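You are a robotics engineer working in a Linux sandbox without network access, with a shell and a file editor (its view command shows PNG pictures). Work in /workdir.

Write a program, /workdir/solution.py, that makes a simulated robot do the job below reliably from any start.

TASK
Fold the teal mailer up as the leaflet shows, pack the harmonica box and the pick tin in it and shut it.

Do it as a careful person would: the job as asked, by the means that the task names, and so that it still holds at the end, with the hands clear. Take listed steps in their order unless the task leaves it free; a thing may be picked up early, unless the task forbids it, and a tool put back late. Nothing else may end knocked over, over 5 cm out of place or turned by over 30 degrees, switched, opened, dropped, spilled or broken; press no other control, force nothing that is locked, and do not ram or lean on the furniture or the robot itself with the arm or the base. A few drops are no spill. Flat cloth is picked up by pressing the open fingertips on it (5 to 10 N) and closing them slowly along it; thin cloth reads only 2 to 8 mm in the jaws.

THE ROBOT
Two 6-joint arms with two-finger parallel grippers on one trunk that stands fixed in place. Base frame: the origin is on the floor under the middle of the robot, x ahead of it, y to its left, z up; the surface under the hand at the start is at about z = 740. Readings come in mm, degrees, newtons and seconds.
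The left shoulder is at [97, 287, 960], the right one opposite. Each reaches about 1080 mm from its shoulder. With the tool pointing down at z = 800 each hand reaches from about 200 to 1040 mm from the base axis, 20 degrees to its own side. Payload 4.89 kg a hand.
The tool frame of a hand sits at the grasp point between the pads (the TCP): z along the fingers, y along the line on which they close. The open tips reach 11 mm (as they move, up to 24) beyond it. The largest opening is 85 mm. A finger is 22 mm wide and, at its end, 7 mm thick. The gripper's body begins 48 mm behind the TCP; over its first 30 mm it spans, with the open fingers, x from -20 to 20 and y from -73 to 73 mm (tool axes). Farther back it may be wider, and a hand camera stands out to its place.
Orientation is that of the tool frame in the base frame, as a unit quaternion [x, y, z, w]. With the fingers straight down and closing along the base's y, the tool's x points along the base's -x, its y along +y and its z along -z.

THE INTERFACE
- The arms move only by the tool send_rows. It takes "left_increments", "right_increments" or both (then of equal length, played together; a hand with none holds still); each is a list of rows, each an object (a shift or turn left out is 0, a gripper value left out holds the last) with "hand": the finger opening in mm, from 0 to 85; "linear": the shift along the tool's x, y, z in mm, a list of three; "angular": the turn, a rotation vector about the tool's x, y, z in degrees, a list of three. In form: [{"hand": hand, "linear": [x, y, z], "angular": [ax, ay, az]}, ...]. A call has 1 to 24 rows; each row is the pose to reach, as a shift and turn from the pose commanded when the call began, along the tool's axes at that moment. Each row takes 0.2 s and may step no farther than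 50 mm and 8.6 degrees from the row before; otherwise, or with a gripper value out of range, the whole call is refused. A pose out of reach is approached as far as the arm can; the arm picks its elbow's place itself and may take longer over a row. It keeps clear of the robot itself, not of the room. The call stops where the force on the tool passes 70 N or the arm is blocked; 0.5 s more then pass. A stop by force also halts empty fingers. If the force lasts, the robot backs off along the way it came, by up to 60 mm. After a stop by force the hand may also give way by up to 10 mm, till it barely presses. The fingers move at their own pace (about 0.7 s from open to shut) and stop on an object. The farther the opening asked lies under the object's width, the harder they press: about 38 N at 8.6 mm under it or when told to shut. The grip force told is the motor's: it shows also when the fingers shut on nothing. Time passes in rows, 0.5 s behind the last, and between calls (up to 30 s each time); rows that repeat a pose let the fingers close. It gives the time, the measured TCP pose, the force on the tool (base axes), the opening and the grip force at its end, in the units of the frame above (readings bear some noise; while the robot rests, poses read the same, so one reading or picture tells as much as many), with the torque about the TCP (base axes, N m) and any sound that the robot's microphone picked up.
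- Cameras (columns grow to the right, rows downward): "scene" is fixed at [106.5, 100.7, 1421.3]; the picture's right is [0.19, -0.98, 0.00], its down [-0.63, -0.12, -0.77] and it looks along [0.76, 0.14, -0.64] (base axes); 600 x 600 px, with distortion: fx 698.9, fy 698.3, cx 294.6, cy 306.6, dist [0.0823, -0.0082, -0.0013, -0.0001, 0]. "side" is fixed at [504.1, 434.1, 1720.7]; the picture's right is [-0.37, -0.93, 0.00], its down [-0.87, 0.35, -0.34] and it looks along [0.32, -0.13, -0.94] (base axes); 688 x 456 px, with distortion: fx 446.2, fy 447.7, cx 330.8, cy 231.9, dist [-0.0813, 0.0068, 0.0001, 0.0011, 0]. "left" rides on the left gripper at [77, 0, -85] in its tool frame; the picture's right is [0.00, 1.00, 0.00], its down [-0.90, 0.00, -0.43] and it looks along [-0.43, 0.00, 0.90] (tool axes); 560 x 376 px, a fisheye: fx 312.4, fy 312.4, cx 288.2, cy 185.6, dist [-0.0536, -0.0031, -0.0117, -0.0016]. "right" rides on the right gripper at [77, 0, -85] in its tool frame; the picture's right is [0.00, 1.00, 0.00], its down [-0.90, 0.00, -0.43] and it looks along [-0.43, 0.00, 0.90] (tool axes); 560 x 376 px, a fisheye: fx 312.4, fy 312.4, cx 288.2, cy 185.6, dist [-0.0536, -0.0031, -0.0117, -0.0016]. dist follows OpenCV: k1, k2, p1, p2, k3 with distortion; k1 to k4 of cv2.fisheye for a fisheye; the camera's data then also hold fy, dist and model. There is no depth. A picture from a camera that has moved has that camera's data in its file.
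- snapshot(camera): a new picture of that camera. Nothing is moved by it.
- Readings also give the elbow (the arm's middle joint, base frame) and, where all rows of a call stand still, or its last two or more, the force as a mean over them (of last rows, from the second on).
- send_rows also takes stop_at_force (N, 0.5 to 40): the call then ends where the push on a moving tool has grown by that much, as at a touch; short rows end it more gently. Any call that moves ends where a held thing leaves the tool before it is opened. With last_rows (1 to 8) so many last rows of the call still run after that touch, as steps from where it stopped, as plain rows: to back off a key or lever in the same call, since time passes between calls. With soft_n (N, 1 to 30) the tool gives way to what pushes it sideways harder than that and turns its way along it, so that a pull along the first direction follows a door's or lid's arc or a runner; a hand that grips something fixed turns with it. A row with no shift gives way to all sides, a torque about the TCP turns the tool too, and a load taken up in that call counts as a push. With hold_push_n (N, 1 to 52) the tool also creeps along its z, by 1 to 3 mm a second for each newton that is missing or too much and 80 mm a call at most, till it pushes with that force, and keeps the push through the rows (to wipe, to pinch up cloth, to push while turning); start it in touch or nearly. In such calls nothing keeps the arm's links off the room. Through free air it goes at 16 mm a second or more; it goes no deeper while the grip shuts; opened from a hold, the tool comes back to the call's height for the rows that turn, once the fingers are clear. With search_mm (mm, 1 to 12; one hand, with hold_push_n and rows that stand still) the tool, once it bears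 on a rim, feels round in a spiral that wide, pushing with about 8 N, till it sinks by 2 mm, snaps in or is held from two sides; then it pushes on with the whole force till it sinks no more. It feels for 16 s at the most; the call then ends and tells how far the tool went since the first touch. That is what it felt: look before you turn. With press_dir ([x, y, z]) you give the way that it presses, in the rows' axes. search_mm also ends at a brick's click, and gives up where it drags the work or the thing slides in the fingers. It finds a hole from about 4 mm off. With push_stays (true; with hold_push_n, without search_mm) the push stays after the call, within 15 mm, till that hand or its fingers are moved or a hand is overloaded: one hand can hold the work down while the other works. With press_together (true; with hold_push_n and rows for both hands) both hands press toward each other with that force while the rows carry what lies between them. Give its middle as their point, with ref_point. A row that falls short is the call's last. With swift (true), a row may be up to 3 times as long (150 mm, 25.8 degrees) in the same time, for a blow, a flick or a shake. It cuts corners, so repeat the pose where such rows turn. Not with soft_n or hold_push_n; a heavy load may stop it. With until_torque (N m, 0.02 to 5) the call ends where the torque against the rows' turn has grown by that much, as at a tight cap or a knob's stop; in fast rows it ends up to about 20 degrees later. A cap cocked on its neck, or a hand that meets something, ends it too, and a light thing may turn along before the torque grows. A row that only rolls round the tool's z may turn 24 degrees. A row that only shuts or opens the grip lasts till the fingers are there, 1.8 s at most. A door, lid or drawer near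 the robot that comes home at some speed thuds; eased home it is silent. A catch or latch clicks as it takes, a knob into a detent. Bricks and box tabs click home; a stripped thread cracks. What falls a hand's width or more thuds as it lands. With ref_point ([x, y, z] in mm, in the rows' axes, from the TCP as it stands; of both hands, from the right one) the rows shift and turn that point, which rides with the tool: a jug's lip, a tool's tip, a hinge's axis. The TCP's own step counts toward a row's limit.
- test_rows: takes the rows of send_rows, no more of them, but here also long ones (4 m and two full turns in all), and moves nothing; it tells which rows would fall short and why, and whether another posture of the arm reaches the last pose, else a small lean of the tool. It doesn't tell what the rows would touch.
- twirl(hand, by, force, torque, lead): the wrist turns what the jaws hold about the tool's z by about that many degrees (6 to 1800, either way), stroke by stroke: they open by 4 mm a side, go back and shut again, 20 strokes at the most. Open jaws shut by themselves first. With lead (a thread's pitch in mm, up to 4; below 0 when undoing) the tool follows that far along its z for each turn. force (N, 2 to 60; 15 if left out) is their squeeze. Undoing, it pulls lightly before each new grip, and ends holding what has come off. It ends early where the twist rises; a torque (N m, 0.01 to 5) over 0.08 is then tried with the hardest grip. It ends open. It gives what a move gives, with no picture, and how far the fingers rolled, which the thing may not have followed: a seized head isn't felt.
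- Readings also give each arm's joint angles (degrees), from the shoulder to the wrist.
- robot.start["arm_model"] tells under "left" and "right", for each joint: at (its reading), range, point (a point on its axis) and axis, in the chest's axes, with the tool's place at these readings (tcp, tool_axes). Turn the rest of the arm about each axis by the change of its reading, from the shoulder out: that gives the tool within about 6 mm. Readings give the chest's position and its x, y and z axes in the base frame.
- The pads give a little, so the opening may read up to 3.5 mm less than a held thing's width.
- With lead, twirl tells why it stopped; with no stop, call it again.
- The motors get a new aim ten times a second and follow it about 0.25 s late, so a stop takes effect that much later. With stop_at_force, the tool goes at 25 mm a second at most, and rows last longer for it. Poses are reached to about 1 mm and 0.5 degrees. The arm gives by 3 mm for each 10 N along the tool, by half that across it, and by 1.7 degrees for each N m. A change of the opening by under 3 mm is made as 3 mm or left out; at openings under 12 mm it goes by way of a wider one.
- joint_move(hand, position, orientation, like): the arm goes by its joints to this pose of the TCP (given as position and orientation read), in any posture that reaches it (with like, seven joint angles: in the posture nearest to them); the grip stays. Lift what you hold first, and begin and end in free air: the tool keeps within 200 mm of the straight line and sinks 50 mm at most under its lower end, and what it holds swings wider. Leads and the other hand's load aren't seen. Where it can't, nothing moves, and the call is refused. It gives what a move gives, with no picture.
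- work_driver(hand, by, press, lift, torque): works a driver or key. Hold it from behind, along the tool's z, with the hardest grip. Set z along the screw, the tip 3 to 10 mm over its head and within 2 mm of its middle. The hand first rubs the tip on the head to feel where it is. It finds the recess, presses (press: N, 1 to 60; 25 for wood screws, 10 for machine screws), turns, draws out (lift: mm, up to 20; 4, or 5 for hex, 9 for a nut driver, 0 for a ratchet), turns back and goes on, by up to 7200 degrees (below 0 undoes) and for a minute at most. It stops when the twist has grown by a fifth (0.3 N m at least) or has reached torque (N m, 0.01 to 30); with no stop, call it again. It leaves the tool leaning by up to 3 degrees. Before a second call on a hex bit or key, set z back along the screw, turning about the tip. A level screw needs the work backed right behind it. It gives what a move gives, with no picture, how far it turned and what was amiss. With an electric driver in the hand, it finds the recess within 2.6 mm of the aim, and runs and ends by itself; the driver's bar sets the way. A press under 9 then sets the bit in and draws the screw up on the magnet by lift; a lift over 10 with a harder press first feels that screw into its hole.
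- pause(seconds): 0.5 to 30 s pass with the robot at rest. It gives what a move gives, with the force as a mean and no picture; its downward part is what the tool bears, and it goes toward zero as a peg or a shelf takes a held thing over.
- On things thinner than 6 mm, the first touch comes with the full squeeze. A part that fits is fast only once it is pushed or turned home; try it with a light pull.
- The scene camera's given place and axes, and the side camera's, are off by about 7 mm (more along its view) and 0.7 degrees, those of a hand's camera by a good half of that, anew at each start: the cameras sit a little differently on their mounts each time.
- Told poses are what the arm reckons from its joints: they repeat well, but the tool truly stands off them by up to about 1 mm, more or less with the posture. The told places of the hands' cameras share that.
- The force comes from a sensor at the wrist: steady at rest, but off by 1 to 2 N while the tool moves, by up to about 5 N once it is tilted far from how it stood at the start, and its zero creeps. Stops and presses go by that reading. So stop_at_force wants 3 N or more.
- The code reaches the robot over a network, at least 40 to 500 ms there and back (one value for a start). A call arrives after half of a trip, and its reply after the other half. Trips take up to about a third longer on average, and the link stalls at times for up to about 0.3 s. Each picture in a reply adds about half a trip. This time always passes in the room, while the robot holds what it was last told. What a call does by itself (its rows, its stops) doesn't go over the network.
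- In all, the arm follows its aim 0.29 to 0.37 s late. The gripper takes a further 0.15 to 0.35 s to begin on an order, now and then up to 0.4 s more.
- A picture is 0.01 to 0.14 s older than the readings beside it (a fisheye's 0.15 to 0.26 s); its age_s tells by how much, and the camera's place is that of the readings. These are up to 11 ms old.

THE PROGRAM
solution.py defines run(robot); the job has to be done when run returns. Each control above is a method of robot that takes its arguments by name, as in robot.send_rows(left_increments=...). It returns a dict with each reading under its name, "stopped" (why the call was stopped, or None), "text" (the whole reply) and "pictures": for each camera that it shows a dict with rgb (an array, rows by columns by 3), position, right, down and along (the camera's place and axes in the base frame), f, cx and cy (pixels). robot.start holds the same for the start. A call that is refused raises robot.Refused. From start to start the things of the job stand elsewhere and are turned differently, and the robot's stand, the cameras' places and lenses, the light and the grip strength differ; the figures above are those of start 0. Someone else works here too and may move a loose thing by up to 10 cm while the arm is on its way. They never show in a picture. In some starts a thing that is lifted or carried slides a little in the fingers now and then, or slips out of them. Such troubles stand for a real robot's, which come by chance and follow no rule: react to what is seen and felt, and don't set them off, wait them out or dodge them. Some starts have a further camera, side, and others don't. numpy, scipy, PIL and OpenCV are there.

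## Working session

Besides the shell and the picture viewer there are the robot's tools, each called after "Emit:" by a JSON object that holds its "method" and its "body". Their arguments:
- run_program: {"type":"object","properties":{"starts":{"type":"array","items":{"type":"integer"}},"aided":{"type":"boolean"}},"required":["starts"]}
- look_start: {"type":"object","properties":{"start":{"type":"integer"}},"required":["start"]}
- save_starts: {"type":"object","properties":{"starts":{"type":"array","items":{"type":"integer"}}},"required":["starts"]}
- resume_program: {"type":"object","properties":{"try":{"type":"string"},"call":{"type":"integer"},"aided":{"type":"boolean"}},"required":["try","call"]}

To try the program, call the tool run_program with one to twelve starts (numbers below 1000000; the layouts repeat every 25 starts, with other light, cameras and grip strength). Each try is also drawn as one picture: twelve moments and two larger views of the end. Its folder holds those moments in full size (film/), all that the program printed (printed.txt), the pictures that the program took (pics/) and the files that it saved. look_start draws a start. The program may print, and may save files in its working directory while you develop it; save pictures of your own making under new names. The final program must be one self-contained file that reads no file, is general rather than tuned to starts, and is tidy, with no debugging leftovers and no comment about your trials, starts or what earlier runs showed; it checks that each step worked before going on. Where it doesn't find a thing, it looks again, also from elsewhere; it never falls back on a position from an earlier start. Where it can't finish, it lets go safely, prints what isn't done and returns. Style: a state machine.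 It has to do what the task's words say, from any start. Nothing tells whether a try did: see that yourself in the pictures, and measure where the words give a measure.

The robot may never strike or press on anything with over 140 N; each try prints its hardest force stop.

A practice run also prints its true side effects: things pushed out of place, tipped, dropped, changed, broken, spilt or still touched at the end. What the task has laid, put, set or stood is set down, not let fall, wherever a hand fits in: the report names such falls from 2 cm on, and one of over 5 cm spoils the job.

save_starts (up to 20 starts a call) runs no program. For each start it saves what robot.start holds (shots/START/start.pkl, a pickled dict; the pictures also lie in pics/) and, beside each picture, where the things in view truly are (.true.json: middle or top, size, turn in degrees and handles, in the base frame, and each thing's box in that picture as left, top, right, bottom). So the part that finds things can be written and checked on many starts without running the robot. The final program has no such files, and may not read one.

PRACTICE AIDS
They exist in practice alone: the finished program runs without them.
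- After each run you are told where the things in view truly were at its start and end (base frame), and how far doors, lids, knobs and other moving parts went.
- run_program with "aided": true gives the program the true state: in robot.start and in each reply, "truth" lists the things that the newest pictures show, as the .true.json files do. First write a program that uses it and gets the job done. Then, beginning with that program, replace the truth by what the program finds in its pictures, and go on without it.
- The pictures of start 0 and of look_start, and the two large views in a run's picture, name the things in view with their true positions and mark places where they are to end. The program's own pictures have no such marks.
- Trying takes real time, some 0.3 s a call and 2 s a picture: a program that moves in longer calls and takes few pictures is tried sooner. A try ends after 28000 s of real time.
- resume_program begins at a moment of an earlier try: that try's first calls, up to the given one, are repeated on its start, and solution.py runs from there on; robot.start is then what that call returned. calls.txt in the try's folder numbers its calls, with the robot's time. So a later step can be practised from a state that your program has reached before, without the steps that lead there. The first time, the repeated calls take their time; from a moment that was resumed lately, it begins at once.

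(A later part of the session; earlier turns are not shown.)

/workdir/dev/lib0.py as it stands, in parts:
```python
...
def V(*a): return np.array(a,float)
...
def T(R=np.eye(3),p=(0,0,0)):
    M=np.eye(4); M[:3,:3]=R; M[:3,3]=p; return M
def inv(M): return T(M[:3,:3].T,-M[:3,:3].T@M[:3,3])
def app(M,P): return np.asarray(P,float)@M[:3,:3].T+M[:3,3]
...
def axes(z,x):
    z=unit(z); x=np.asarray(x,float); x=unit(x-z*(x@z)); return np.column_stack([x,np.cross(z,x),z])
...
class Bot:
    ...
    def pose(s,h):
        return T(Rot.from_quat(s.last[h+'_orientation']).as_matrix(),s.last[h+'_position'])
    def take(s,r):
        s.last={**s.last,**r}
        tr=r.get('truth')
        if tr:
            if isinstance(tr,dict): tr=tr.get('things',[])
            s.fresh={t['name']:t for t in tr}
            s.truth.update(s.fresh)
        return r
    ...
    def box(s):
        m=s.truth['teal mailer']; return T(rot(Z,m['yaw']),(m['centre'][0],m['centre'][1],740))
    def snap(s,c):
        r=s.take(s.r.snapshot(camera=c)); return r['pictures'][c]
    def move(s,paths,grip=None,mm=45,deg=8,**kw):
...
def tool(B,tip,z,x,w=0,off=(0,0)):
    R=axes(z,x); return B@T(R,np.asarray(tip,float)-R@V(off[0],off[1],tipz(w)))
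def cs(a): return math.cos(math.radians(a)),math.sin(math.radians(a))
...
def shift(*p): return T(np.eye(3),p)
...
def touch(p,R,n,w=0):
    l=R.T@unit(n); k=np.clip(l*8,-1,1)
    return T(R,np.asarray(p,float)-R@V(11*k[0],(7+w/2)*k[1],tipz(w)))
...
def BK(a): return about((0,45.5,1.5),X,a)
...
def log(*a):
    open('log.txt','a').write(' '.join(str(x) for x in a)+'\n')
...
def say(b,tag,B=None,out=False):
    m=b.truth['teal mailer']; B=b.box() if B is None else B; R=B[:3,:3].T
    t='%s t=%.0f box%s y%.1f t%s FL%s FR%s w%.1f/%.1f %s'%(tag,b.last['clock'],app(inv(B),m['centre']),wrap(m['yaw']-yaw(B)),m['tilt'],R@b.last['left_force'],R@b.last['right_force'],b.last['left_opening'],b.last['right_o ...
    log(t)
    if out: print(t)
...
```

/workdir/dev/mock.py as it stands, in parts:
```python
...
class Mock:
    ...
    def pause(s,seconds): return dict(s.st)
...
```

View /workdir/tmp/a.png

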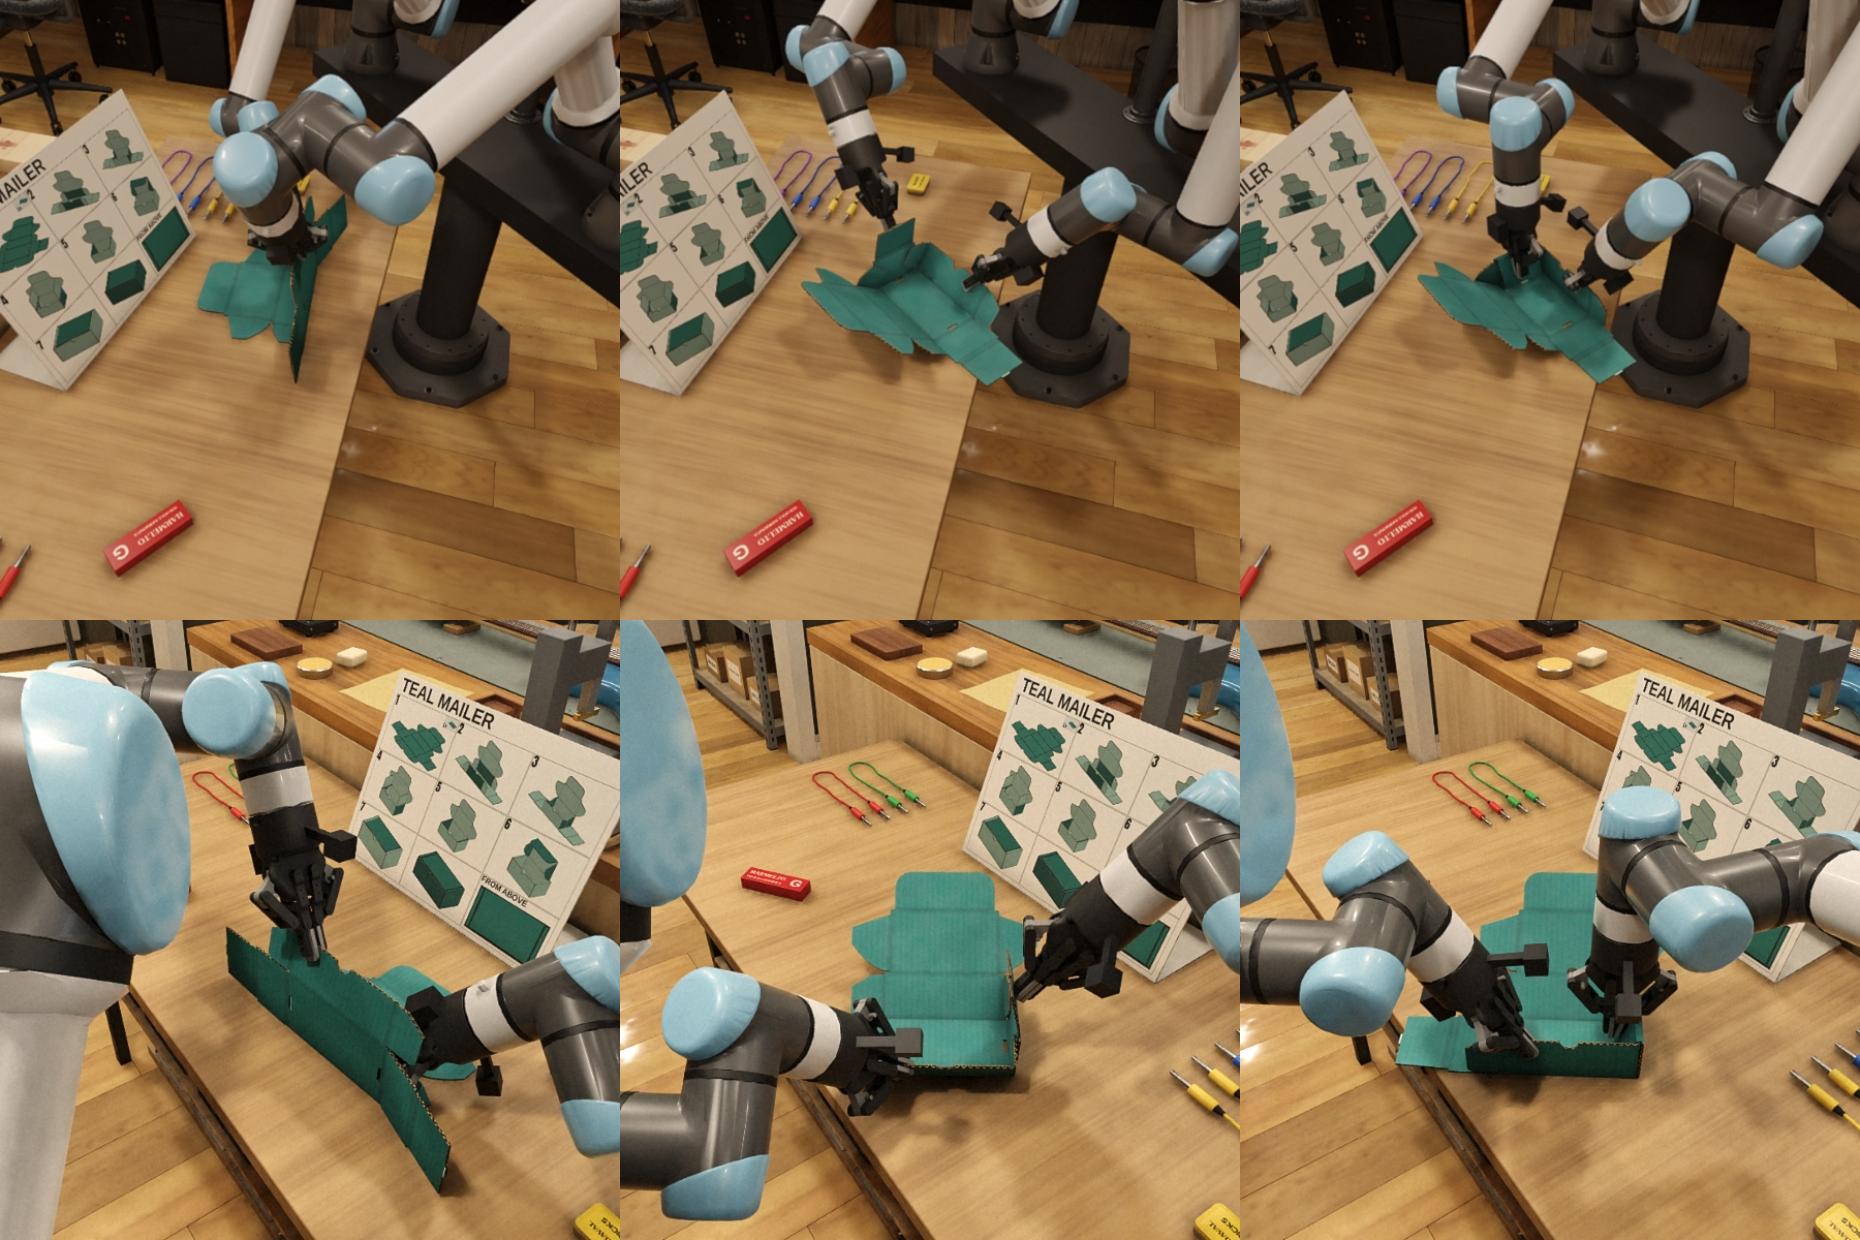

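```bash
cd /workdir && sed -n 36,44p runs/009_start2/calls.txt | cut -c1-150
cd dev && cat > x2.py <<'E'
def leanR(s,a): return axes((-s*cs(a)[1],0,-cs(a)[0]),-Y)
def run(robot):
    b=Bot(robot); B=b.box(); s=1; W='right'; say(b,'start',B,True)
    def inner(x,z,w,lean=0): return B@tool(np.eye(4),(s*x,3,z),leanR(s,lean)[:,2],-Y,w,off=(0,s*w/2))
    def roll(a,r,lean,w):
        co,si=cs(a); n=V(-s*co,0,-si)
        return B@touch(V(s*80,3,65)+r*V(-s*si,0,co)-1.5*n,leanR(s,lean),n,w)
    b.move({W:[roll(0,25,35,0)]}); b.move({W:[b.cmd[W]]},{W:52}); say(b,'opened',B,True)
    b.move({W:[roll(a,40,l,52) for a,l in ((30,32),(45,26),(60,20),(75,13),(90,6),(105,0),(120,0),(135,0),(148,0),(148,0))]}); say(b,'rolled',B,True)
    print(app(inv(B),b.pose(W)[:3,3]))
    def pinch(w,z,xo=85.5):
        r=b.move({W:[inner(xo-max(w,10),z,max(w,10))]*3},{W:w}); say(b,'pinch%d'%w,B,True)
        print({k:v for k,v in r.items() if 'sound' in k or 'heard' in k},b.last[W+'_finger_force'])
    done=lambda:b.truth['teal mailer right inner wall']['now']>84 and b.truth['teal mailer right wall top']['now']>84
    for w in (40,30,24,20,16,12,6): pinch(w,22)
    b.snap('scene'); print(b.last['text'][:600])
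    if not done():
        for z in (26,30,34): pinch(0,z)
    b.move({W:[inner(79.7-15,30,30)]},{W:30}); say(b,'opened',B,True)
    b.move({W:[inner(79.7-15,90,30)]}); say(b,'away',B,True)
    b.move({'left':[b.cmd['left']]*3},{'left':60}); say(b,'L open',B,True); b.snap('scene')
E
cat lib0.py x2.py > ../solution.py
```

```text
36 67.8 s send_rows
37 69.3 s send_rows
38 70.8 s send_rows
39 72.2 s send_rows
40 73.7 s send_rows
41 75.3 s send_rows
42 75.4 s snapshot
43 76.9 s send_rows
44 78.6 s send_rows
```

```bash
cd /workdir && sed -n 26,35p runs/009_start2/calls.txt | cut -c1-150
```

```text
26 54.5 s send_rows
27 55.5 s send_rows
28 56.6 s send_rows
29 58.7 s send_rows
30 58.8 s snapshot
31 60.5 s send_rows
32 62.2 s send_rows
33 63.6 s send_rows
34 64.9 s send_rows
35 66.0 s send_rows
```

Emit:
{"method": "resume_program", "body": {"try": "009_start2", "call": 31, "aided": true}}

```text
start 2: the program ran to its end; ended at 84 s after 18 calls; force stops 0; side effects: mo mailer right inner is still touched; picture: runs/010_start2/film.png
truly, at the start (base frame, mm): teal mailer middle [767.0, 331.0, 741.0], turned -128.0 degrees; harmonica box middle [1040.0, 521.0, 750.0], turned 9.0 degrees; teal mailer inside top [770.0, 329.0, 743.0], turned -128.0 degrees; pick tin middle [592.0, 90.0, 748.0], turned 23.0 degrees; yellow patch plug middle [654.0, -68.0, 747.0], turned -43.0 degrees; yellow patch plug middle [682.0, -96.0, 747.0], turned -43.0 degrees; yellow patch lead middle [581.0, -169.0, 743.0]; blue patch plug middle [710.0, -124.0, 747.0], turned -43.0 degrees; teal mailer right inner wall middle [655.0, 189.0, 741.0], turned to -0.0 degrees (shut 90.0, open 0.0); blue patch plug middle [739.0, -152.0, 747.0], turned -43.0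 degrees; blue patch lead middle [637.0, -225.0, 743.0]; teal mailer right wall top middle [676.0, 215.0, 741.0], turned to -0.0 degrees (shut 90.0, open 0.0); purple patch plug middle [767.0, -181.0, 747.0], turned -43.0 degrees; teal mailer right outer wall middle [697.0, 242.0, 741.0], turned to -0.0 degrees (shut 90.0, open 0.0); teal mailer right front ear middle [647.0, 299.0, 741.0], turned to -0.0 degrees (shut 90.0, open 0.0); teal mailer right back ear middle [764.0, 207.0, 741.0], turned to 0.0 degrees (shut 90.0, open 0.0)
truly, at the end (base frame, mm): teal mailer middle [665.0, 229.0, 742.0], turned -92.0 degrees; harmonica box middle [1040.0, 521.0, 750.0], turned 9.0 degrees; teal mailer inside top [669.0, 229.0, 744.0], turned -92.0 degrees; pick tin middle [477.0, -81.0, 748.0], turned 45.0 degrees; teal mailer right inner wall middle [663.0, 128.0, 812.0], turned to 37.5 degrees (shut 90.0, open 0.0); teal mailer front wall middle [602.0, 230.0, 767.0], turned to 53.7 degrees (shut 90.0, open 0.0); teal mailer left front ear middle [605.0, 330.0, 766.0], turned to 0.2 degrees (shut 90.0, open 0.0); teal mailer right wall top middle [662.0, 105.0, 790.0], turned to 55.9 degrees (shut 90.0, open 0.0); teal mailer right front ear middle [613.0, 140.0, 776.0], turned to 58.0 degrees (shut 90.0, open 0.0); teal mailer right outer wall middle [662.0, 124.0, 764.0], turned to 46.9 degrees (shut 90.0, open 0.0); teal mailer right back ear middle [721.0, 135.0, 771.0], turned to 51.7 degrees (shut 90.0, open 0.0); teal mailer left outer wall middle [668.0, 343.0, 742.0], turned to 0.3 degrees (shut 90.0, open 0.0); teal mailer left wall top middle [669.0, 376.0, 742.0], turned to -0.0 degrees (shut 90.0, open 0.0); teal mailer back wall middle [734.0, 227.0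, 760.0], turned to 37.9 degrees (shut 90.0, open 0.0); teal mailer right lid wing middle [791.0, 131.0, 804.0], turned to 0.1 degrees (shut 90.0, open 0.0); teal mailer left back ear middle [736.0, 326.0, 759.0], turned to 0.7 degrees (shut 90.0, open 0.0)
truly, parts that move: teal mailer right inner wall turns from 90 (shut) to 0 (open) degrees: -0 at the start, -0 to 66 on the way, 37.5 at the end; teal mailer right wall top turns from 90 (shut) to 0 (open) degrees: -0 at the start, -0 to 99.5 on the way, 55.9 at the end; teal mailer right outer wall turns from 90 (shut) to 0 (open) degrees: -0 at the start, -22.2 to 90.4 on the way, 46.9 at the end; teal mailer right front ear turns from 90 (shut) to 0 (open) degrees: -0 at the start, -0 to 96.4 on the way, 58 at the end; teal mailer right back ear turns from 90 (shut) to 0 (open) degrees: 0 at the start, -4.1 to 103.1 on the way, 51.7 at the end; teal mailer back wall turns from 90 (shut) to 0 (open) degrees: -0 at the start, -0 to 97.5 on the way, 37.9 at the end; teal mailer lid turns from 90 (shut) to 0 (open) degrees: -0 at the start, -0.3 to 0.8 on the way, -0.3 at the end; teal mailer left back ear turns from 90 (shut) to 0 (open) degrees: 0 at the start, 0 to 0.7 on the way, 0.7 at the end
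start t=60 box[0. 0. 1.] y0.0 t0 FL[-0.   0.4  3.5] FR[0.7 0.9 0.5] w2.9/0.0 bw=38 fw=89 lbe=1 rbe=85 rfe=89 riw=6 row=85 rwt2=7
opened t=63 box[-1.   0.1  1. ] y0.0 t0 FL[-0.7 -0.1  4.2] FR[1.4 1.5 0.5] w2.9/52.1 bw=38 fw=89 lbe=1 rbe=90 rfe=90 riw=12 row=90 rwt2=14
rolled t=66 box[-0.1 -1.   1. ] y0.0 t0 FL[ 0.2 -1.6  4.4] FR[-2.5 -1.8  2.2] w3.1/52.1 bw=38 fw=89 lbe=1 rbe=89 rfe=89 riw=51 row=90 rwt2=100
[23.7  3.2 52.5]
pinch40 t=67 box[ 9.9 -1.4  2. ] y-1.0 t0 FL[22.1  5.8  2.7] FR[-27.1  -4.7  13.9] w3.1/38.4 bw=38 fw=89 lbe=1 rbe=88 rfe=89 riw=66 row=89 rwt2=90
{} 0.0
pinch30 t=68 box[ 9.9 -1.4  1. ] y-1.0 t0 FL[23.5  5.7  2.2] FR[-22.1  -6.6  14.6] w3.1/31.7 bw=38 fw=89 lbe=1 rbe=88 rfe=89 riw=50 row=88 rwt2=90
{} 0.1
pinch24 t=70 box[ 9.9 -1.4  1. ] y-1.0 t0 FL[23.7  5.8  2. ] FR[-21.8  -7.6  15.1] w3.1/25.2 bw=38 fw=89 lbe=1 rbe=87 rfe=89 riw=50 row=88 rwt2=88
{} 0.0
pinch20 t=71 box[ 9.9 -1.4  2. ] y-1.0 t0 FL[22.6  5.   2.2] FR[-25.8  -7.2  15.2] w3.1/24.5 bw=38 fw=89 lbe=1 rbe=87 rfe=89 riw=52 row=88 rwt2=87
{} 0.8
pinch16 t=72 box[11.9 -1.7  2. ] y-1.0 t1 FL[20.5  3.2  4. ] FR[-27.1  -4.5  15.4] w3.1/24.5 bw=38 fw=89 lbe=1 rbe=87 rfe=89 riw=54 row=87 rwt2=86
{} 11.3
pinch12 t=73 box[11.9 -1.7  2. ] y-2.0 t1 FL[22.6  3.6  4.3] FR[-28.8  -5.9  15.7] w3.1/24.5 bw=38 fw=89 lbe=1 rbe=87 rfe=89 riw=56 row=87 rwt2=84
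{} 11.6
pinch6 t=75 box[12.9 -1.8  3. ] y-2.0 t1 FL[23.2  3.8  4.8] FR[-30.3  -4.7  17.1] w3.1/24.5 bw=38 fw=89 lbe=1 rbe=87 rfe=89 riw=57 row=87 rwt2=83
{} 11.2
taken
pinch0 t=76 box[15.  -1.1  3. ] y-1.0 t1 FL[18.7  3.1  3.4] FR[-23.4  -4.3  10.8] w3.1/24.5 bw=38 fw=89 lbe=1 rbe=87 rfe=89 riw=59 row=87 rwt2=81
{} 11.5
pinch0 t=77 box[15.  -1.1  2. ] y-2.0 t1 FL[18.3  3.1  2.7] FR[-19.9  -2.5   5.2] w3.6/24.5 bw=38 fw=89 lbe=1 rbe=87 rfe=89 riw=61 row=87 rwt2=79
{} 11.4
stopped: stopped in row 3 (right hand): the held thing left the tool; the comma []
pinch0 t=79 box[14.9 -2.1  2. ] y-1.0 t0 FL[ 2.4 -1.8  0.1] FR[-2.5  0.3  1.6] w3.1/24.0 bw=38 fw=89 lbe=1 rbe=86 rfe=89 riw=62 row=87 rwt2=77
{} 10.7
opened t=80 box[17.8 -2.5  2. ] y-2.0 t0 FL[11.7  0.3 -0.2] FR[-12.2  -0.5   8.8] w3.1/34.3 bw=38 fw=89 lbe=1 rbe=86 rfe=89 riw=56 row=86 rwt2=79
away t=82 box[13.9 -1.9  2. ] y-1.0 t1 FL[ 1.1 -1.5  1.6] FR[-0.  -0.1  0.1] w3.1/30.5 bw=38 fw=88 lbe=1 rbe=52 rfe=83 riw=37 row=47 rwt2=56
L open t=84 box[13.1 14.3  2. ] y-10.0 t1 FL[ 0.2 -0.9 -0.6] FR[ 0.1 -0.1  0.3] w60.0/30.5 bw=38 fw=54 lbe=1 rbe=52 rfe=58 riw=38 row=47 rwt2=56
```

```bash
cd /workdir/dev && python3 - <<'E'
s=open('x2.py').read()
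s=s.replace("((30,32),(45,26),(60,20),(75,13),(90,6),(105,0),(120,0),(135,0),(148,0),(148,0))]})","((30,32),(45,26),(60,20),(75,13))]+[inner(x,z,52,l) for x,z,l in ((42,66,6),(42,55,3),(44,44,0),(48,34,0),(53,26,0),(53,26,0))]})")
open('x2.py','w').write(s)
E
cat lib0.py x2.py > ../solution.py
```

```text
(no output)
```

Emit:
{"method": "resume_program", "body": {"try": "009_start2", "call": 31, "aided": true}}

```text
start 2: the program ran to its end; ended at 85 s after 18 calls; force stops 0; side effects: mo mailer front is still touched; picture: runs/011_start2/film.png
truly, at the start (base frame, mm): teal mailer middle [767.0, 331.0, 741.0], turned -128.0 degrees; harmonica box middle [1040.0, 521.0, 750.0], turned 9.0 degrees; teal mailer inside top [770.0, 329.0, 743.0], turned -128.0 degrees; pick tin middle [592.0, 90.0, 748.0], turned 23.0 degrees; yellow patch plug middle [654.0, -68.0, 747.0], turned -43.0 degrees; yellow patch plug middle [682.0, -96.0, 747.0], turned -43.0 degrees; yellow patch lead middle [581.0, -169.0, 743.0]; blue patch plug middle [710.0, -124.0, 747.0], turned -43.0 degrees; teal mailer right inner wall middle [655.0, 189.0, 741.0], turned to -0.0 degrees (shut 90.0, open 0.0); blue patch plug middle [739.0, -152.0, 747.0], turned -43.0 degrees; blue patch lead middle [637.0, -225.0, 743.0]; teal mailer right wall top middle [676.0, 215.0, 741.0], turned to -0.0 degrees (shut 90.0, open 0.0); purple patch plug middle [767.0, -181.0, 747.0], turned -43.0 degrees; teal mailer right outer wall middle [697.0, 242.0, 741.0], turned to -0.0 degrees (shut 90.0, open 0.0); teal mailer right front ear middle [647.0, 299.0, 741.0], turned to -0.0 degrees (shut 90.0, open 0.0); teal mailer right back ear middle [764.0, 207.0, 741.0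], turned to 0.0 degrees (shut 90.0, open 0.0)
truly, at the end (base frame, mm): teal mailer middle [656.0, 242.0, 758.0], turned -84.0 degrees; harmonica box middle [1040.0, 521.0, 750.0], turned 9.0 degrees; teal mailer inside top [661.0, 242.0, 758.0], turned -84.0 degrees; pick tin middle [477.0, -81.0, 748.0], turned 45.0 degrees; teal mailer right wall top middle [688.0, 164.0, 816.0], turned to 78.3 degrees (shut 90.0, open 0.0); teal mailer front wall middle [616.0, 237.0, 805.0], turned to 71.1 degrees (shut 90.0, open 0.0); teal mailer right front ear middle [644.0, 159.0, 803.0], turned to 89.1 degrees (shut 90.0, open 0.0); teal mailer left front ear middle [605.0, 336.0, 804.0], turned to 0.2 degrees (shut 90.0, open 0.0); teal mailer right inner wall middle [677.0, 167.0, 789.0], turned to 100.9 degrees (shut 90.0, open 0.0); teal mailer right outer wall middle [677.0, 160.0, 787.0], turned to 89.3 degrees (shut 90.0, open 0.0); teal mailer left outer wall middle [644.0, 355.0, 759.0], turned to 0.7 degrees (shut 90.0, open 0.0); teal mailer right back ear middle [729.0, 169.0, 768.0], turned to 88.8 degrees (shut 90.0, open 0.0); teal mailer left wall top middle [641.0, 389.0, 760.0], turned to -0.0 degrees (shut 90.0, open 0.0); teal mailer back wall middle [728.0, 249.0, 750.0], turned to 37.3 degrees (shut 90.0, open 0.0); teal mailer left back ear middle [715.0, 348.0, 750.0], turned to 0.7 degrees (shut 90.0, open 0.0); teal mailer left inner wall middle [638.0, 421.0, 760.0], turned to -0.0 degrees (shut 90.0, open 0.0)
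truly, parts that move: teal mailer right inner wall turns from 90 (shut) to 0 (open) degrees: -0 at the start, -0 to 109.3 on the way, 100.9 at the end; teal mailer right wall top turns from 90 (shut) to 0 (open) degrees: -0 at the start, -0 to 98.7 on the way, 78.3 at the end; teal mailer right outer wall turns from 90 (shut) to 0 (open) degrees: -0 at the start, -0 to 90.4 on the way, 89.3 at the end; teal mailer right front ear turns from 90 (shut) to 0 (open) degrees: -0 at the start, -0 to 89.9 on the way, 89.1 at the end; teal mailer right back ear turns from 90 (shut) to 0 (open) degrees: 0 at the start, 0 to 89.9 on the way, 88.8 at the end; teal mailer front wall turns from 90 (shut) to 0 (open) degrees: 88.9 at the start, 71.1 to 89.3 on the way, 71.1 at the end; teal mailer left front ear turns from 90 (shut) to 0 (open) degrees: 0.2 at the start, 0.2 to 0.2 on the way, 0.2 at the end; teal mailer left outer wall turns from 90 (shut) to 0 (open) degrees: 0.2 at the start, 0.2 to 2.8 on the way, 0.7 at the end
start t=60 box[0. 0. 1.] y0.0 t0 FL[-0.   0.4  3.5] FR[0.7 0.9 0.5] w2.9/0.0 bw=38 fw=89 lbe=1 rbe=85 rfe=89 riw=6 row=85 rwt2=7
opened t=63 box[-1.   0.1  1. ] y0.0 t0 FL[-0.7 -0.1  4.2] FR[1.4 1.5 0.5] w2.9/52.1 bw=38 fw=89 lbe=1 rbe=90 rfe=90 riw=12 row=90 rwt2=14
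rolled t=66 box[-0.1 -1.   1. ] y0.0 t0 FL[-0.  -0.2  4.9] FR[-1.1  0.3  1.7] w2.9/52.8 bw=38 fw=89 lbe=1 rbe=89 rfe=89 riw=48 row=89 rwt2=98
[78.2  3.2 46.6]
pinch40 t=67 box[-0.1 -1.   1. ] y0.0 t0 FL[0.6 0.2 4.9] FR[0.8 0.1 1.5] w2.9/39.1 bw=38 fw=89 lbe=1 rbe=89 rfe=89 riw=45 row=89 rwt2=98
{} 2.1
pinch30 t=68 box[-0.1 -1.   1. ] y0.0 t0 FL[ 0.4 -0.2  5. ] FR[-0.6 -0.7 -0.1] w3.1/29.5 bw=38 fw=89 lbe=1 rbe=89 rfe=89 riw=55 row=89 rwt2=99
{} 1.0
pinch24 t=70 box[-0.1 -1.   1. ] y0.0 t0 FL[ 0.7 -0.2  5.2] FR[-1.2 -2.2  0.4] w3.1/24.5 bw=38 fw=89 lbe=1 rbe=89 rfe=89 riw=61 row=89 rwt2=99
{} 1.4
pinch20 t=71 box[ 0.9 -1.1  2. ] y0.0 t0 FL[1.9 0.1 5.4] FR[-3.3 -1.4  0.1] w3.1/22.3 bw=38 fw=89 lbe=1 rbe=89 rfe=89 riw=67 row=89 rwt2=95
{} 7.1
pinch16 t=73 box[ 0.9 -1.1  2. ] y0.0 t0 FL[3.9 0.3 5. ] FR[-3.5 -1.4  0. ] w3.1/20.4 bw=38 fw=89 lbe=1 low=0 rbe=88 rfe=89 riw=78 row=89 rwt2=87
{} 11.2
pinch12 t=74 box[ 0.9 -1.1  1. ] y0.0 t0 FL[3.6 0.1 5. ] FR[-3.9 -1.2 -0.2] w3.1/14.9 bw=38 fw=89 lbe=1 low=1 rbe=89 rfe=89 riw=99 row=89 rwt2=74
{} 6.2
pinch6 t=76 box[-0.1 -1.   1. ] y0.0 t0 FL[ 1.8 -0.2  4.9] FR[-0.1 -1.4 -0.1] w3.1/9.1 bw=38 fw=89 lbe=1 low=1 rbe=89 rfe=89 riw=109 row=90 rwt2=72
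{} 9.3
taken
pinch0 t=77 box[ 0.9 -1.1  2. ] y0.0 t1 FL[-0.5 -1.   5.2] FR[-0.1 -0.2 -4.7] w3.1/9.1 bw=38 fw=89 lbe=1 low=1 rbe=89 rfe=89 riw=109 row=90 rwt2=72
{} 9.0
pinch0 t=79 box[ 1.  -0.1  4. ] y0.0 t2 FL[ 0.2 -1.   7.7] FR[-0.2 -0.2 -5.6] w3.1/9.6 bw=38 fw=89 lbe=1 low=2 rbe=89 rfe=89 riw=108 row=90 rwt2=72
{} 23.2
pinch0 t=80 box[ 2.  -0.3  6. ] y0.0 t3 FL[ 0.6 -1.3  8.7] FR[-0.6 -0.3 -9.1] w3.1/10.1 bw=38 fw=89 lbe=1 low=3 rbe=89 rfe=89 riw=109 row=90 rwt2=71
{} 22.8
opened t=82 box[ 1.8 -1.3  4. ] y0.0 t2 FL[2.6 0.3 7.4] FR[ 0.1 -0.3  0.3] w3.1/29.5 bw=38 fw=89 lbe=1 low=2 rbe=89 rfe=89 riw=103 row=90 rwt2=76
away t=83 box[ 1.8 -1.3  4. ] y0.0 t2 FL[2.4 0.7 7.1] FR[-0.7 -0.4 -0.2] w3.1/29.5 bw=38 fw=89 lbe=1 low=2 rbe=89 rfe=89 riw=102 row=90 rwt2=77
L open t=85 box[-1.   7.2 18. ] y-2.0 t22 FL[ 1.  -0.3  0.3] FR[-0.5 -0.5 -0.6] w60.7/29.5 bw=37 fw=71 lbe=1 low=1 rbe=89 rfe=89 riw=101 row=89 rwt2=78
```

```bash
cd /workdir/dev && cat > x2.py <<'E'
def leanR(s,a): return axes((-s*cs(a)[1],0,-cs(a)[0]),-Y)
def run(robot):
    b=Bot(robot); B=b.box(); s=1; W='right'; say(b,'start',B,True)
    def inner(x,z,w,lean=0): return B@tool(np.eye(4),(s*x,3,z),leanR(s,lean)[:,2],-Y,w,off=(0,s*w/2))
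    def roll(a,r,lean,w):
        co,si=cs(a); n=V(-s*co,0,-si)
        return B@touch(V(s*80,3,65)+r*V(-s*si,0,co)-1.5*n,leanR(s,lean),n,w)
    b.move({W:[roll(0,25,35,0)]},{W:52})
    b.move({W:[roll(a,40,l,52) for a,l in ((30,32),(45,26),(60,20),(75,13))]+[inner(x,z,52,l) for x,z,l in ((42,66,6),(42,55,3),(44,44,0),(48,34,0),(50,24,0))]}); say(b,'rolled',B,True)
    def pinch(w,z,xo=85.5):
        r=b.move({W:[inner(xo-max(w,10),z,max(w,10))]*3},{W:w}); say(b,'pinch%d'%w,B,True)
    for w in (30,18,6): pinch(w,20)
    b.move({W:[inner(79.7-10,20,20)]},{W:20})
    b.move({W:[inner(79.7-10,80,20)]}); say(b,'away',B,True)
    top=lambda z:B@tool(np.eye(4),(s*79,3,z),-Z,-Y,0)
    b.move({W:[top(72)]*2},{W:0})
    for z in (63,60,56,50): b.move({W:[top(z)]*2}); say(b,'top%d'%z,B,True)
    b.move({W:[top(72)]*2}); say(b,'off',B,True)
    b.move({W:[top(60)]*2})
    b.move({'left':[b.cmd['left']]*3},{'left':50}); say(b,'L open',B,True)
    b.move({'left':[b.cmd['left']@shift(0,0,-60)]}); say(b,'L away',B,True)
    R=axes((.5,-.3,-1),X)
    def p(a,r=52):
        F=BK(a); return B@touch(app(F,(-70,45.5+r,0)),R,F[:3,2])
    b.snap('scene')
E
python3 - <<'E'
s=open('/workdir/dev/lib0.py').read()
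s=s.replace("        tr=r.get('truth')\n","        tr=r.get('truth')\n        if r.get('sound'): print('SOUND',r['sound'])\n        new=set(r)-getattr(s,'keys',set(r)); s.keys=getattr(s,'keys',set())|set(r)\n        if new: print('keys',{k:str(r[k])[:80] for k in new})\n")
open('/workdir/dev/lib0.py','w').write(s)
E
cat lib0.py x2.py > ../solution.py
```

```text
(no output)
```

Emit:
{"method": "resume_program", "body": {"try": "009_start2", "call": 31, "aided": true}}

```text
start 2: the program ran to its end; ended at 82 s after 17 calls; force stops 0; side effects: mo mailer right roll is still touched; picture: runs/012_start2/film.png
truly, at the start (base frame, mm): teal mailer middle [767.0, 331.0, 741.0], turned -128.0 degrees; harmonica box middle [1040.0, 521.0, 750.0], turned 9.0 degrees; teal mailer inside top [770.0, 329.0, 743.0], turned -128.0 degrees; pick tin middle [592.0, 90.0, 748.0], turned 23.0 degrees; yellow patch plug middle [654.0, -68.0, 747.0], turned -43.0 degrees; yellow patch plug middle [682.0, -96.0, 747.0], turned -43.0 degrees; yellow patch lead middle [581.0, -169.0, 743.0]; blue patch plug middle [710.0, -124.0, 747.0], turned -43.0 degrees; teal mailer right inner wall middle [655.0, 189.0, 741.0], turned to -0.0 degrees (shut 90.0, open 0.0); blue patch plug middle [739.0, -152.0, 747.0], turned -43.0 degrees; blue patch lead middle [637.0, -225.0, 743.0]; teal mailer right wall top middle [676.0, 215.0, 741.0], turned to -0.0 degrees (shut 90.0, open 0.0); purple patch plug middle [767.0, -181.0, 747.0], turned -43.0 degrees; teal mailer right outer wall middle [697.0, 242.0, 741.0], turned to -0.0 degrees (shut 90.0, open 0.0); teal mailer right front ear middle [647.0, 299.0, 741.0], turned to -0.0 degrees (shut 90.0,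 open 0.0); teal mailer right back ear middle [764.0, 207.0, 741.0], turned to 0.0 degrees (shut 90.0, open 0.0)
truly, at the end (base frame, mm): teal mailer middle [647.0, 240.0, 741.0], turned -82.0 degrees; harmonica box middle [1040.0, 521.0, 750.0], turned 9.0 degrees; teal mailer inside top [651.0, 241.0, 743.0], turned -82.0 degrees; pick tin middle [477.0, -81.0, 748.0], turned 45.0 degrees; teal mailer right wall top middle [659.0, 161.0, 802.0], turned to 95.0 degrees (shut 90.0, open 0.0); teal mailer right inner wall middle [658.0, 164.0, 772.0], turned to 84.6 degrees (shut 90.0, open 0.0); teal mailer right outer wall middle [659.0, 157.0, 772.0], turned to 89.6 degrees (shut 90.0, open 0.0); teal mailer right front ear middle [633.0, 157.0, 771.0], turned to 89.3 degrees (shut 90.0, open 0.0); teal mailer right back ear middle [714.0, 168.0, 775.0], turned to 89.1 degrees (shut 90.0, open 0.0); teal mailer left front ear middle [588.0, 332.0, 770.0], turned to 0.2 degrees (shut 90.0, open 0.0); teal mailer front wall middle [602.0, 234.0, 772.0], turned to 89.5 degrees (shut 90.0, open 0.0); teal mailer left outer wall middle [632.0, 353.0, 742.0], turned to 0.4 degrees (shut 90.0, open 0.0); teal mailer back wall middle [716.0, 250.0, 760.0], turned to 37.8 degrees (shut 90.0, open 0.0); teal mailer right lid wing middle [787.0, 165.0, 805.0], turned to 0.1 degrees (shut 90.0, open 0.0); teal mailer left wall top middle [627.0, 387.0, 742.0], turned to -0.0 degrees (shut 90.0, open 0.0); teal mailer left back ear middle [701.0, 348.0, 759.0], turned to 0.7 degrees (shut 90.0, open 0.0)
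truly, parts that move: teal mailer right inner wall turns from 90 (shut) to 0 (open) degrees: -0 at the start, -0 to 109.1 on the way, 84.6 at the end; teal mailer right wall top turns from 90 (shut) to 0 (open) degrees: -0 at the start, -0 to 99.9 on the way, 95 at the end; teal mailer right outer wall turns from 90 (shut) to 0 (open) degrees: -0 at the start, -0 to 90.4 on the way, 89.6 at the end; teal mailer right front ear turns from 90 (shut) to 0 (open) degrees: -0 at the start, -0 to 89.9 on the way, 89.3 at the end; teal mailer right back ear turns from 90 (shut) to 0 (open) degrees: 0 at the start, 0 to 89.9 on the way, 89.1 at the end; teal mailer front wall turns from 90 (shut) to 0 (open) degrees: 88.9 at the start, 88.9 to 89.5 on the way, 89.5 at the end; teal mailer left front ear turns from 90 (shut) to 0 (open) degrees: 0.2 at the start, 0.2 to 0.2 on the way, 0.2 at the end; teal mailer left outer wall turns from 90 (shut) to 0 (open) degrees: 0.2 at the start, 0.2 to 0.4 on the way, 0.4 at the end
start t=60 box[0. 0. 1.] y0.0 t0 FL[-0.   0.4  3.5] FR[0.7 0.9 0.5] w2.9/0.0 bw=38 fw=89 lbe=1 rbe=85 rfe=89 riw=6 row=85 rwt2=7
keys {"right joints allow a turn about the tool's z of": '[150.0, -190.0]'}
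rolled t=64 box[-1.1 -0.9  1. ] y0.0 t0 FL[-1.5 -0.4  4.8] FR[-0.8 -0.2  2. ] w2.9/55.9 bw=38 fw=89 lbe=1 rbe=90 rfe=90 riw=48 row=90 rwt2=100
keys {'left_mean force': '[-1.16, -0.14, 5.15]', 'right_mean force': '[-0.52, 1.65, 0.43]'}
pinch30 t=66 box[-0.1 -1.   1. ] y0.0 t0 FL[ 0.1 -1.3  5.3] FR[-1.6 -0.5  0.3] w3.1/30.7 bw=38 fw=89 lbe=1 rbe=89 rfe=89 riw=54 row=90 rwt2=99
pinch18 t=67 box[ 0.9 -1.1  2. ] y0.0 t0 FL[ 2.2 -0.1  5.1] FR[-3.8 -1.4 -0.3] w3.1/21.1 bw=38 fw=89 lbe=1 rbe=88 rfe=89 riw=76 row=89 rwt2=89
pinch6 t=68 box[-0.1 -1.   2. ] y0.0 t0 FL[2.8 0.5 3.5] FR[-2.3 -0.6 -0.2] w3.1/9.1 bw=38 fw=89 lbe=1 rbe=89 rfe=89 riw=109 row=90 rwt2=71
away t=71 box[-0.1 -1.   1. ] y0.0 t0 FL[ 1.2 -0.7  3.5] FR[ 0.1 -0.2 -0.4] w3.1/19.7 bw=38 fw=89 lbe=1 rbe=89 rfe=89 riw=100 row=90 rwt2=79
keys {'heard': 'click'}
top63 t=73 box[-0.1 -1.   1. ] y0.0 t0 FL[ 1.6 -0.6  3.5] FR[-1.2 -0.   3.9] w3.1/0.0 bw=38 fw=89 lbe=1 rbe=89 rfe=89 riw=96 row=90 rwt2=83
top60 t=74 box[-0.1 -1.   1. ] y0.0 t0 FL[1.5 0.1 3.3] FR[-0.1 -1.5  8.5] w3.1/0.0 bw=38 fw=89 lbe=1 rbe=89 rfe=89 riw=93 row=90 rwt2=86
top56 t=76 box[-0.1 -1.   1. ] y0.0 t0 FL[ 1.6 -0.   3. ] FR[ 0.3 -3.2 14.1] w3.1/0.0 bw=38 fw=89 lbe=1 rbe=89 rfe=89 riw=87 row=90 rwt2=93
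top50 t=77 box[-0.1 -1.   1. ] y0.0 t0 FL[1.8 1.3 2.4] FR[ 0.1 -5.7 24.2] w3.1/0.0 bw=38 fw=89 lbe=1 rbe=89 rfe=89 riw=85 row=90 rwt2=95
off t=78 box[-0.3 -2.   1. ] y0.0 t0 FL[ 1.4 -0.7  3.9] FR[-0.1 -0.8  0.1] w3.1/0.0 bw=38 fw=89 lbe=1 rbe=89 rfe=89 riw=85 row=90 rwt2=95
L open t=81 box[-0.3 -2.   1. ] y0.0 t0 FL[ 0.6 -0.9 -0.5] FR[ 0.6 -2.5  8.6] w49.9/0.0 bw=38 fw=90 lbe=1 rbe=89 rfe=89 riw=85 row=90 rwt2=95
L away t=82 box[-0.3 -2.   1. ] y0.0 t0 FL[ 0.2 -0.2  0.1] FR[ 0.8 -1.9  8.5] w49.9/0.0 bw=38 fw=90 lbe=1 rbe=89 rfe=89 riw=85 row=90 rwt2=95
keys {'taken': ''}
```

```bash
cd /workdir
cd dev && python3 - <<'E'
s=open('lib0.py').read()
a=s.index("        if r.get('sound')"); e=s.index("        if tr:")
s=s[:a]+"        if r.get('heard'): print('HEARD',r['heard']); log('HEARD',r['heard'])\n"+s[e:]
open('lib0.py','w').write(s)
s=open('x2.py').read()
s=s[:s.index("    top=lambda z")]+'''    top=lambda z:B@touch((s*79,-12,z),axes((-.2,.25,-1),-Y),-Z)
    b.move({W:[top(72)]*2},{W:0})
    b.move({W:[top(58)]*2}); say(b,'top',B,True)
    b.move({'left':[b.cmd['left']]},{'left':50}); say(b,'L open',B,True)
    R=axes((.75,-.1,-.66),-Y)
    def p(a,r=54):
        F=BK(a); return B@touch(app(F,(-104,45.5+r,-1)),R,F[:3,2])
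    R2=axes((.7,-.35,-.62),-Y)
    def p(a,r=100,x=-60):
        F=BK(a); return B@touch(app(F,(x,45.5+r,-1)),R2,F[:3,2])
    b.move({'left':[b.cmd['left']@shift(0,0,-90),B@T(R2,(-150,60,170)),B@T(R2,(-150,260,120)),p(15,190,-100),p(22,185,-55)]},{'left':0}); say(b,'L behind',B,True)
    b.move({'left':[p(a,r,-55) for a,r in ((35,170),(50,130),(60,100),(70,70),(80,55),(80,55))]},mm=20); say(b,'80',B,True)
    b.move({'left':[p(a,54,-55) for a in (86,93,93)]}); say(b,'93',B,True)
    b.move({'left':[p(a,54,-55) for a in (70,50,50)]}); say(b,'off',B,True)
    b.take(robot.pause(seconds=3)); say(b,'later',B,True)
    b.snap('scene')
'''
open('x2.py','w').write(s)
E
cat lib0.py x2.py > ../solution.py
```

```text
(no output)
```

Emit:
{"method": "resume_program", "body": {"try": "009_start2", "call": 31, "aided": true}}

```text
start 2: the program ran to its end; ended at 95 s after 16 calls; force stops 0; side effects: none; picture: runs/013_start2/film.png
truly, at the start (base frame, mm): teal mailer middle [767.0, 331.0, 741.0], turned -128.0 degrees; harmonica box middle [1040.0, 521.0, 750.0], turned 9.0 degrees; teal mailer inside top [770.0, 329.0, 743.0], turned -128.0 degrees; pick tin middle [592.0, 90.0, 748.0], turned 23.0 degrees; yellow patch plug middle [654.0, -68.0, 747.0], turned -43.0 degrees; yellow patch plug middle [682.0, -96.0, 747.0], turned -43.0 degrees; yellow patch lead middle [581.0, -169.0, 743.0]; blue patch plug middle [710.0, -124.0, 747.0], turned -43.0 degrees; teal mailer right inner wall middle [655.0, 189.0, 741.0], turned to -0.0 degrees (shut 90.0, open 0.0); blue patch plug middle [739.0, -152.0, 747.0], turned -43.0 degrees; blue patch lead middle [637.0, -225.0, 743.0]; teal mailer right wall top middle [676.0, 215.0, 741.0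], turned to -0.0 degrees (shut 90.0, open 0.0); purple patch plug middle [767.0, -181.0, 747.0], turned -43.0 degrees; teal mailer right outer wall middle [697.0, 242.0, 741.0], turned to -0.0 degrees (shut 90.0, open 0.0); teal mailer right front ear middle [647.0, 299.0, 741.0], turned to -0.0 degrees (shut 90.0, open 0.0); teal mailer right back ear middle [764.0, 207.0, 741.0], turned to 0.0 degrees (shut 90.0, open 0.0)
truly, at the end (base frame, mm): teal mailer middle [609.0, 177.0, 741.0], turned -62.0 degrees; harmonica box middle [1040.0, 521.0, 750.0], turned 9.0 degrees; teal mailer inside top [613.0, 179.0, 743.0], turned -62.0 degrees; pick tin middle [477.0, -81.0, 748.0], turned 45.0 degrees; teal mailer left lid wing middle [674.0, 317.0, 812.0], turned to -1.2 degrees (shut 90.0, open 0.0); teal mailer right inner wall middle [656.0, 90.0, 814.0], turned to 30.2 degrees (shut 90.0, open 0.0); teal mailer back wall middle [670.0, 209.0, 762.0], turned to 42.7 degrees (shut 90.0, open 0.0); teal mailer right back ear middle [701.0, 123.0, 773.0], turned to 55.3 degrees (shut 90.0, open 0.0); teal mailer right outer wall middle [658.0, 86.0, 765.0], turned to 49.1 degrees (shut 90.0, open 0.0); teal mailer lid middle [718.0, 234.0, 813.0], turned to 0.8 degrees (shut 90.0, open 0.0); teal mailer right wall top middle [666.0, 69.0, 791.0], turned to 58.2 degrees (shut 90.0, open 0.0); teal mailer tuck flap middle [763.0, 258.0, 862.0], turned to 1.4 degrees (shut 90.0, open 0.0); teal mailer right front ear middle [608.0, 77.0, 775.0], turned to 65.4 degrees (shut 90.0, open 0.0); teal mailer right lid wing middle [761.0, 151.0, 813.0], turned to 0.1 degrees (shut 90.0, open 0.0); teal mailer front wall middle [553.0, 148.0, 766.0], turned to 53.6 degrees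 (shut 90.0, open 0.0); teal mailer left back ear middle [622.0, 297.0, 761.0], turned to 0.7 degrees (shut 90.0, open 0.0)
truly, parts that move: teal mailer right inner wall turns from 90 (shut) to 0 (open) degrees: -0 at the start, -0 to 55.6 on the way, 30.2 at the end; teal mailer right wall top turns from 90 (shut) to 0 (open) degrees: -0 at the start, -0 to 100.1 on the way, 58.2 at the end; teal mailer right outer wall turns from 90 (shut) to 0 (open) degrees: -0 at the start, -0 to 90.5 on the way, 49.1 at the end; teal mailer right front ear turns from 90 (shut) to 0 (open) degrees: -0 at the start, -0 to 90.2 on the way, 65.4 at the end; teal mailer right back ear turns from 90 (shut) to 0 (open) degrees: 0 at the start, 0 to 90 on the way, 55.3 at the end; teal mailer front wall turns from 90 (shut) to 0 (open) degrees: 88.9 at the start, 53.6 to 89.4 on the way, 53.6 at the end; teal mailer left front ear turns from 90 (shut) to 0 (open) degrees: 0.2 at the start, 0.2 to 0.2 on the way, 0.2 at the end; teal mailer left outer wall turns from 90 (shut) to 0 (open) degrees: 0.2 at the start, 0.2 to 0.2 on the way, 0.2 at the end
start t=60 box[0. 0. 1.] y0.0 t0 FL[-0.   0.4  3.5] FR[0.7 0.9 0.5] w2.9/0.0 bw=38 fw=89 lbe=1 rbe=85 rfe=89 riw=6 row=85 rwt2=7
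rolled t=64 box[-2.1 -0.7  1. ] y1.0 t0 FL[-4.5 -0.6  3.8] FR[ 7.4 -1.8  6.5] w2.9/62.4 bw=38 fw=89 lbe=1 rbe=90 rfe=90 riw=51 row=90 rwt2=100
pinch30 t=66 box[-4.1 -0.4  1. ] y1.0 t0 FL[-8.2 -2.1  4.2] FR[10.1  1.8  5.9] w3.1/66.5 bw=38 fw=89 lbe=1 rbe=90 rfe=90 riw=47 row=90 rwt2=100
pinch18 t=68 box[-2.1 -0.7  1. ] y1.0 t0 FL[-4.4 -2.1  3.9] FR[0.9 1.  3.9] w2.9/65.3 bw=38 fw=89 lbe=1 rbe=90 rfe=90 riw=49 row=90 rwt2=100
pinch6 t=69 box[-1.1 -0.9  1. ] y0.0 t0 FL[-0.7 -1.   4.7] FR[0.9 0.1 3.5] w2.9/60.7 bw=38 fw=89 lbe=1 rbe=90 rfe=90 riw=56 row=90 rwt2=100
stopped: stopped in row 2 (right hand): the held thing left the tool; the comma []
away t=77 box[-0.1 -1.   2. ] y0.0 t0 FL[ 0.3 -0.8  1.5] FR[-0.3 -0.4 -0.4] w3.1/20.4 bw=38 fw=89 lbe=1 rbe=51 rfe=84 riw=32 row=46 rwt2=64
stopped: stopped in row 4 (right hand): the held thing left the tool; the comma []
top t=79 box[-1.1 -0.9  2. ] y0.0 t0 FL[ 0.7  0.1 -0.9] FR[-1.8  0.2 12.4] w3.1/0.0 bw=38 fw=89 lbe=1 rbe=51 rfe=82 riw=43 row=37 rwt2=80
L open t=81 box[-1.1 -0.9  1. ] y0.0 t0 FL[ 0.4 -0.3 -0.1] FR[-0.8  0.  11.4] w49.7/0.0 bw=38 fw=89 lbe=1 rbe=51 rfe=82 riw=43 row=36 rwt2=80
IK? left [-20.3  82.2   0.   43.8  52.4 -35.1] -7.317533846340666
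stopped:  ['row 21 (row 21: joint 3 at its end (1 is at the shoulder); short by 7.0 mm and 0.0 degrees)']
L behind t=86 box[-1.1 -0.9  1. ] y0.0 t0 FL[ 1.7 -0.9 -1.3] FR[ 0.4 -1.1 12.4] w0.0/0.0 bw=38 fw=89 llw=1 rbe=51 rfe=82 riw=44 row=36 rwt2=80
80 t=89 box[ 48.7 -41.2   1. ] y19.0 t0 FL[ 1.5 -0.2  0. ] FR[-0.4 -0.2  0.4] w0.0/0.0 bw=43 fw=54 lbe=1 llw=-1 l=1 rbe=56 rfe=66 riw=30 row=50 rwt2=58 tf=1
93 t=90 box[ 56.8 -48.4   1. ] y20.0 t0 FL[ 1.  -0.8 -0.3] FR[-0.6 -0.1  0.4] w0.0/0.0 bw=43 fw=54 lbe=1 llw=-1 l=1 rbe=55 rfe=65 riw=30 row=49 rwt2=58 tf=1
off t=92 box[ 56.8 -48.4   1. ] y20.0 t0 FL[ 1.  -1.3  0.1] FR[-0.7 -0.4  0.2] w0.0/0.0 bw=43 fw=54 lbe=1 llw=-1 l=1 rbe=55 rfe=65 riw=30 row=49 rwt2=58 tf=1
later t=95 box[ 56.8 -48.4   1. ] y20.0 t0 FL[ 1.1 -1.6  0.2] FR[-0.3 -0.3  0.5] w0.0/0.0 bw=43 fw=54 lbe=1 llw=-1 l=1 rbe=55 rfe=65 riw=30 row=49 rwt2=58 tf=1
```

```bash
cd /workdir; ls runs/013_start2/film runs/012_start2/film; cat runs/013_start2/calls.txt | tail -18; python3 - <<'E'
import cv2,glob,numpy as np
fs=sorted(glob.glob('runs/013_start2/film/*.png'))[:6]
ims=[cv2.imread(f) for f in fs]; print([i.shape for i in ims])
h,w=ims[0].shape[:2]
ims=[cv2.resize(i[int(h*.2):int(h*.65),int(w*.25):int(w*.7)],(600,600),interpolation=cv2.INTER_CUBIC) for i in ims]
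cv2.imwrite('tmp/a.png',np.vstack([np.hstack(ims[:3]),np.hstack(ims[3:])]))
E
```

```text
runs/012_start2/film:
00_59s.png
01_64s.png
02_64s.png
03_70s.png
04_70s.png
05_76s.png
06_76s.png
07_81s.png
08_81s.png
09_82s.png
10_82s.png
11_82s.png

runs/013_start2/film:
00_59s.png
01_64s.png
02_64s.png
03_69s.png
04_75s.png
05_81s.png
06_81s.png
07_89s.png
08_95s.png
09_95s.png
10_95s.png
11_95s.png
30 58.8 s snapshot
31 60.5 s send_rows
32 62.0 s send_rows
33 64.4 s send_rows
34 66.3 s send_rows
35 67.6 s send_rows
36 69.4 s send_rows
37 75.1 s send_rows
38 76.6 s send_rows
39 78.1 s send_rows
40 79.2 s send_rows
41 80.6 s send_rows
42 85.6 s send_rows
43 89.1 s send_rows
44 90.4 s send_rows
45 91.6 s send_rows
46 95.2 s pause
47 95.3 s snapshot
[(400, 640, 3), (400, 640, 3), (400, 640, 3), (400, 640, 3), (400, 640, 3), (400, 640, 3)]
```

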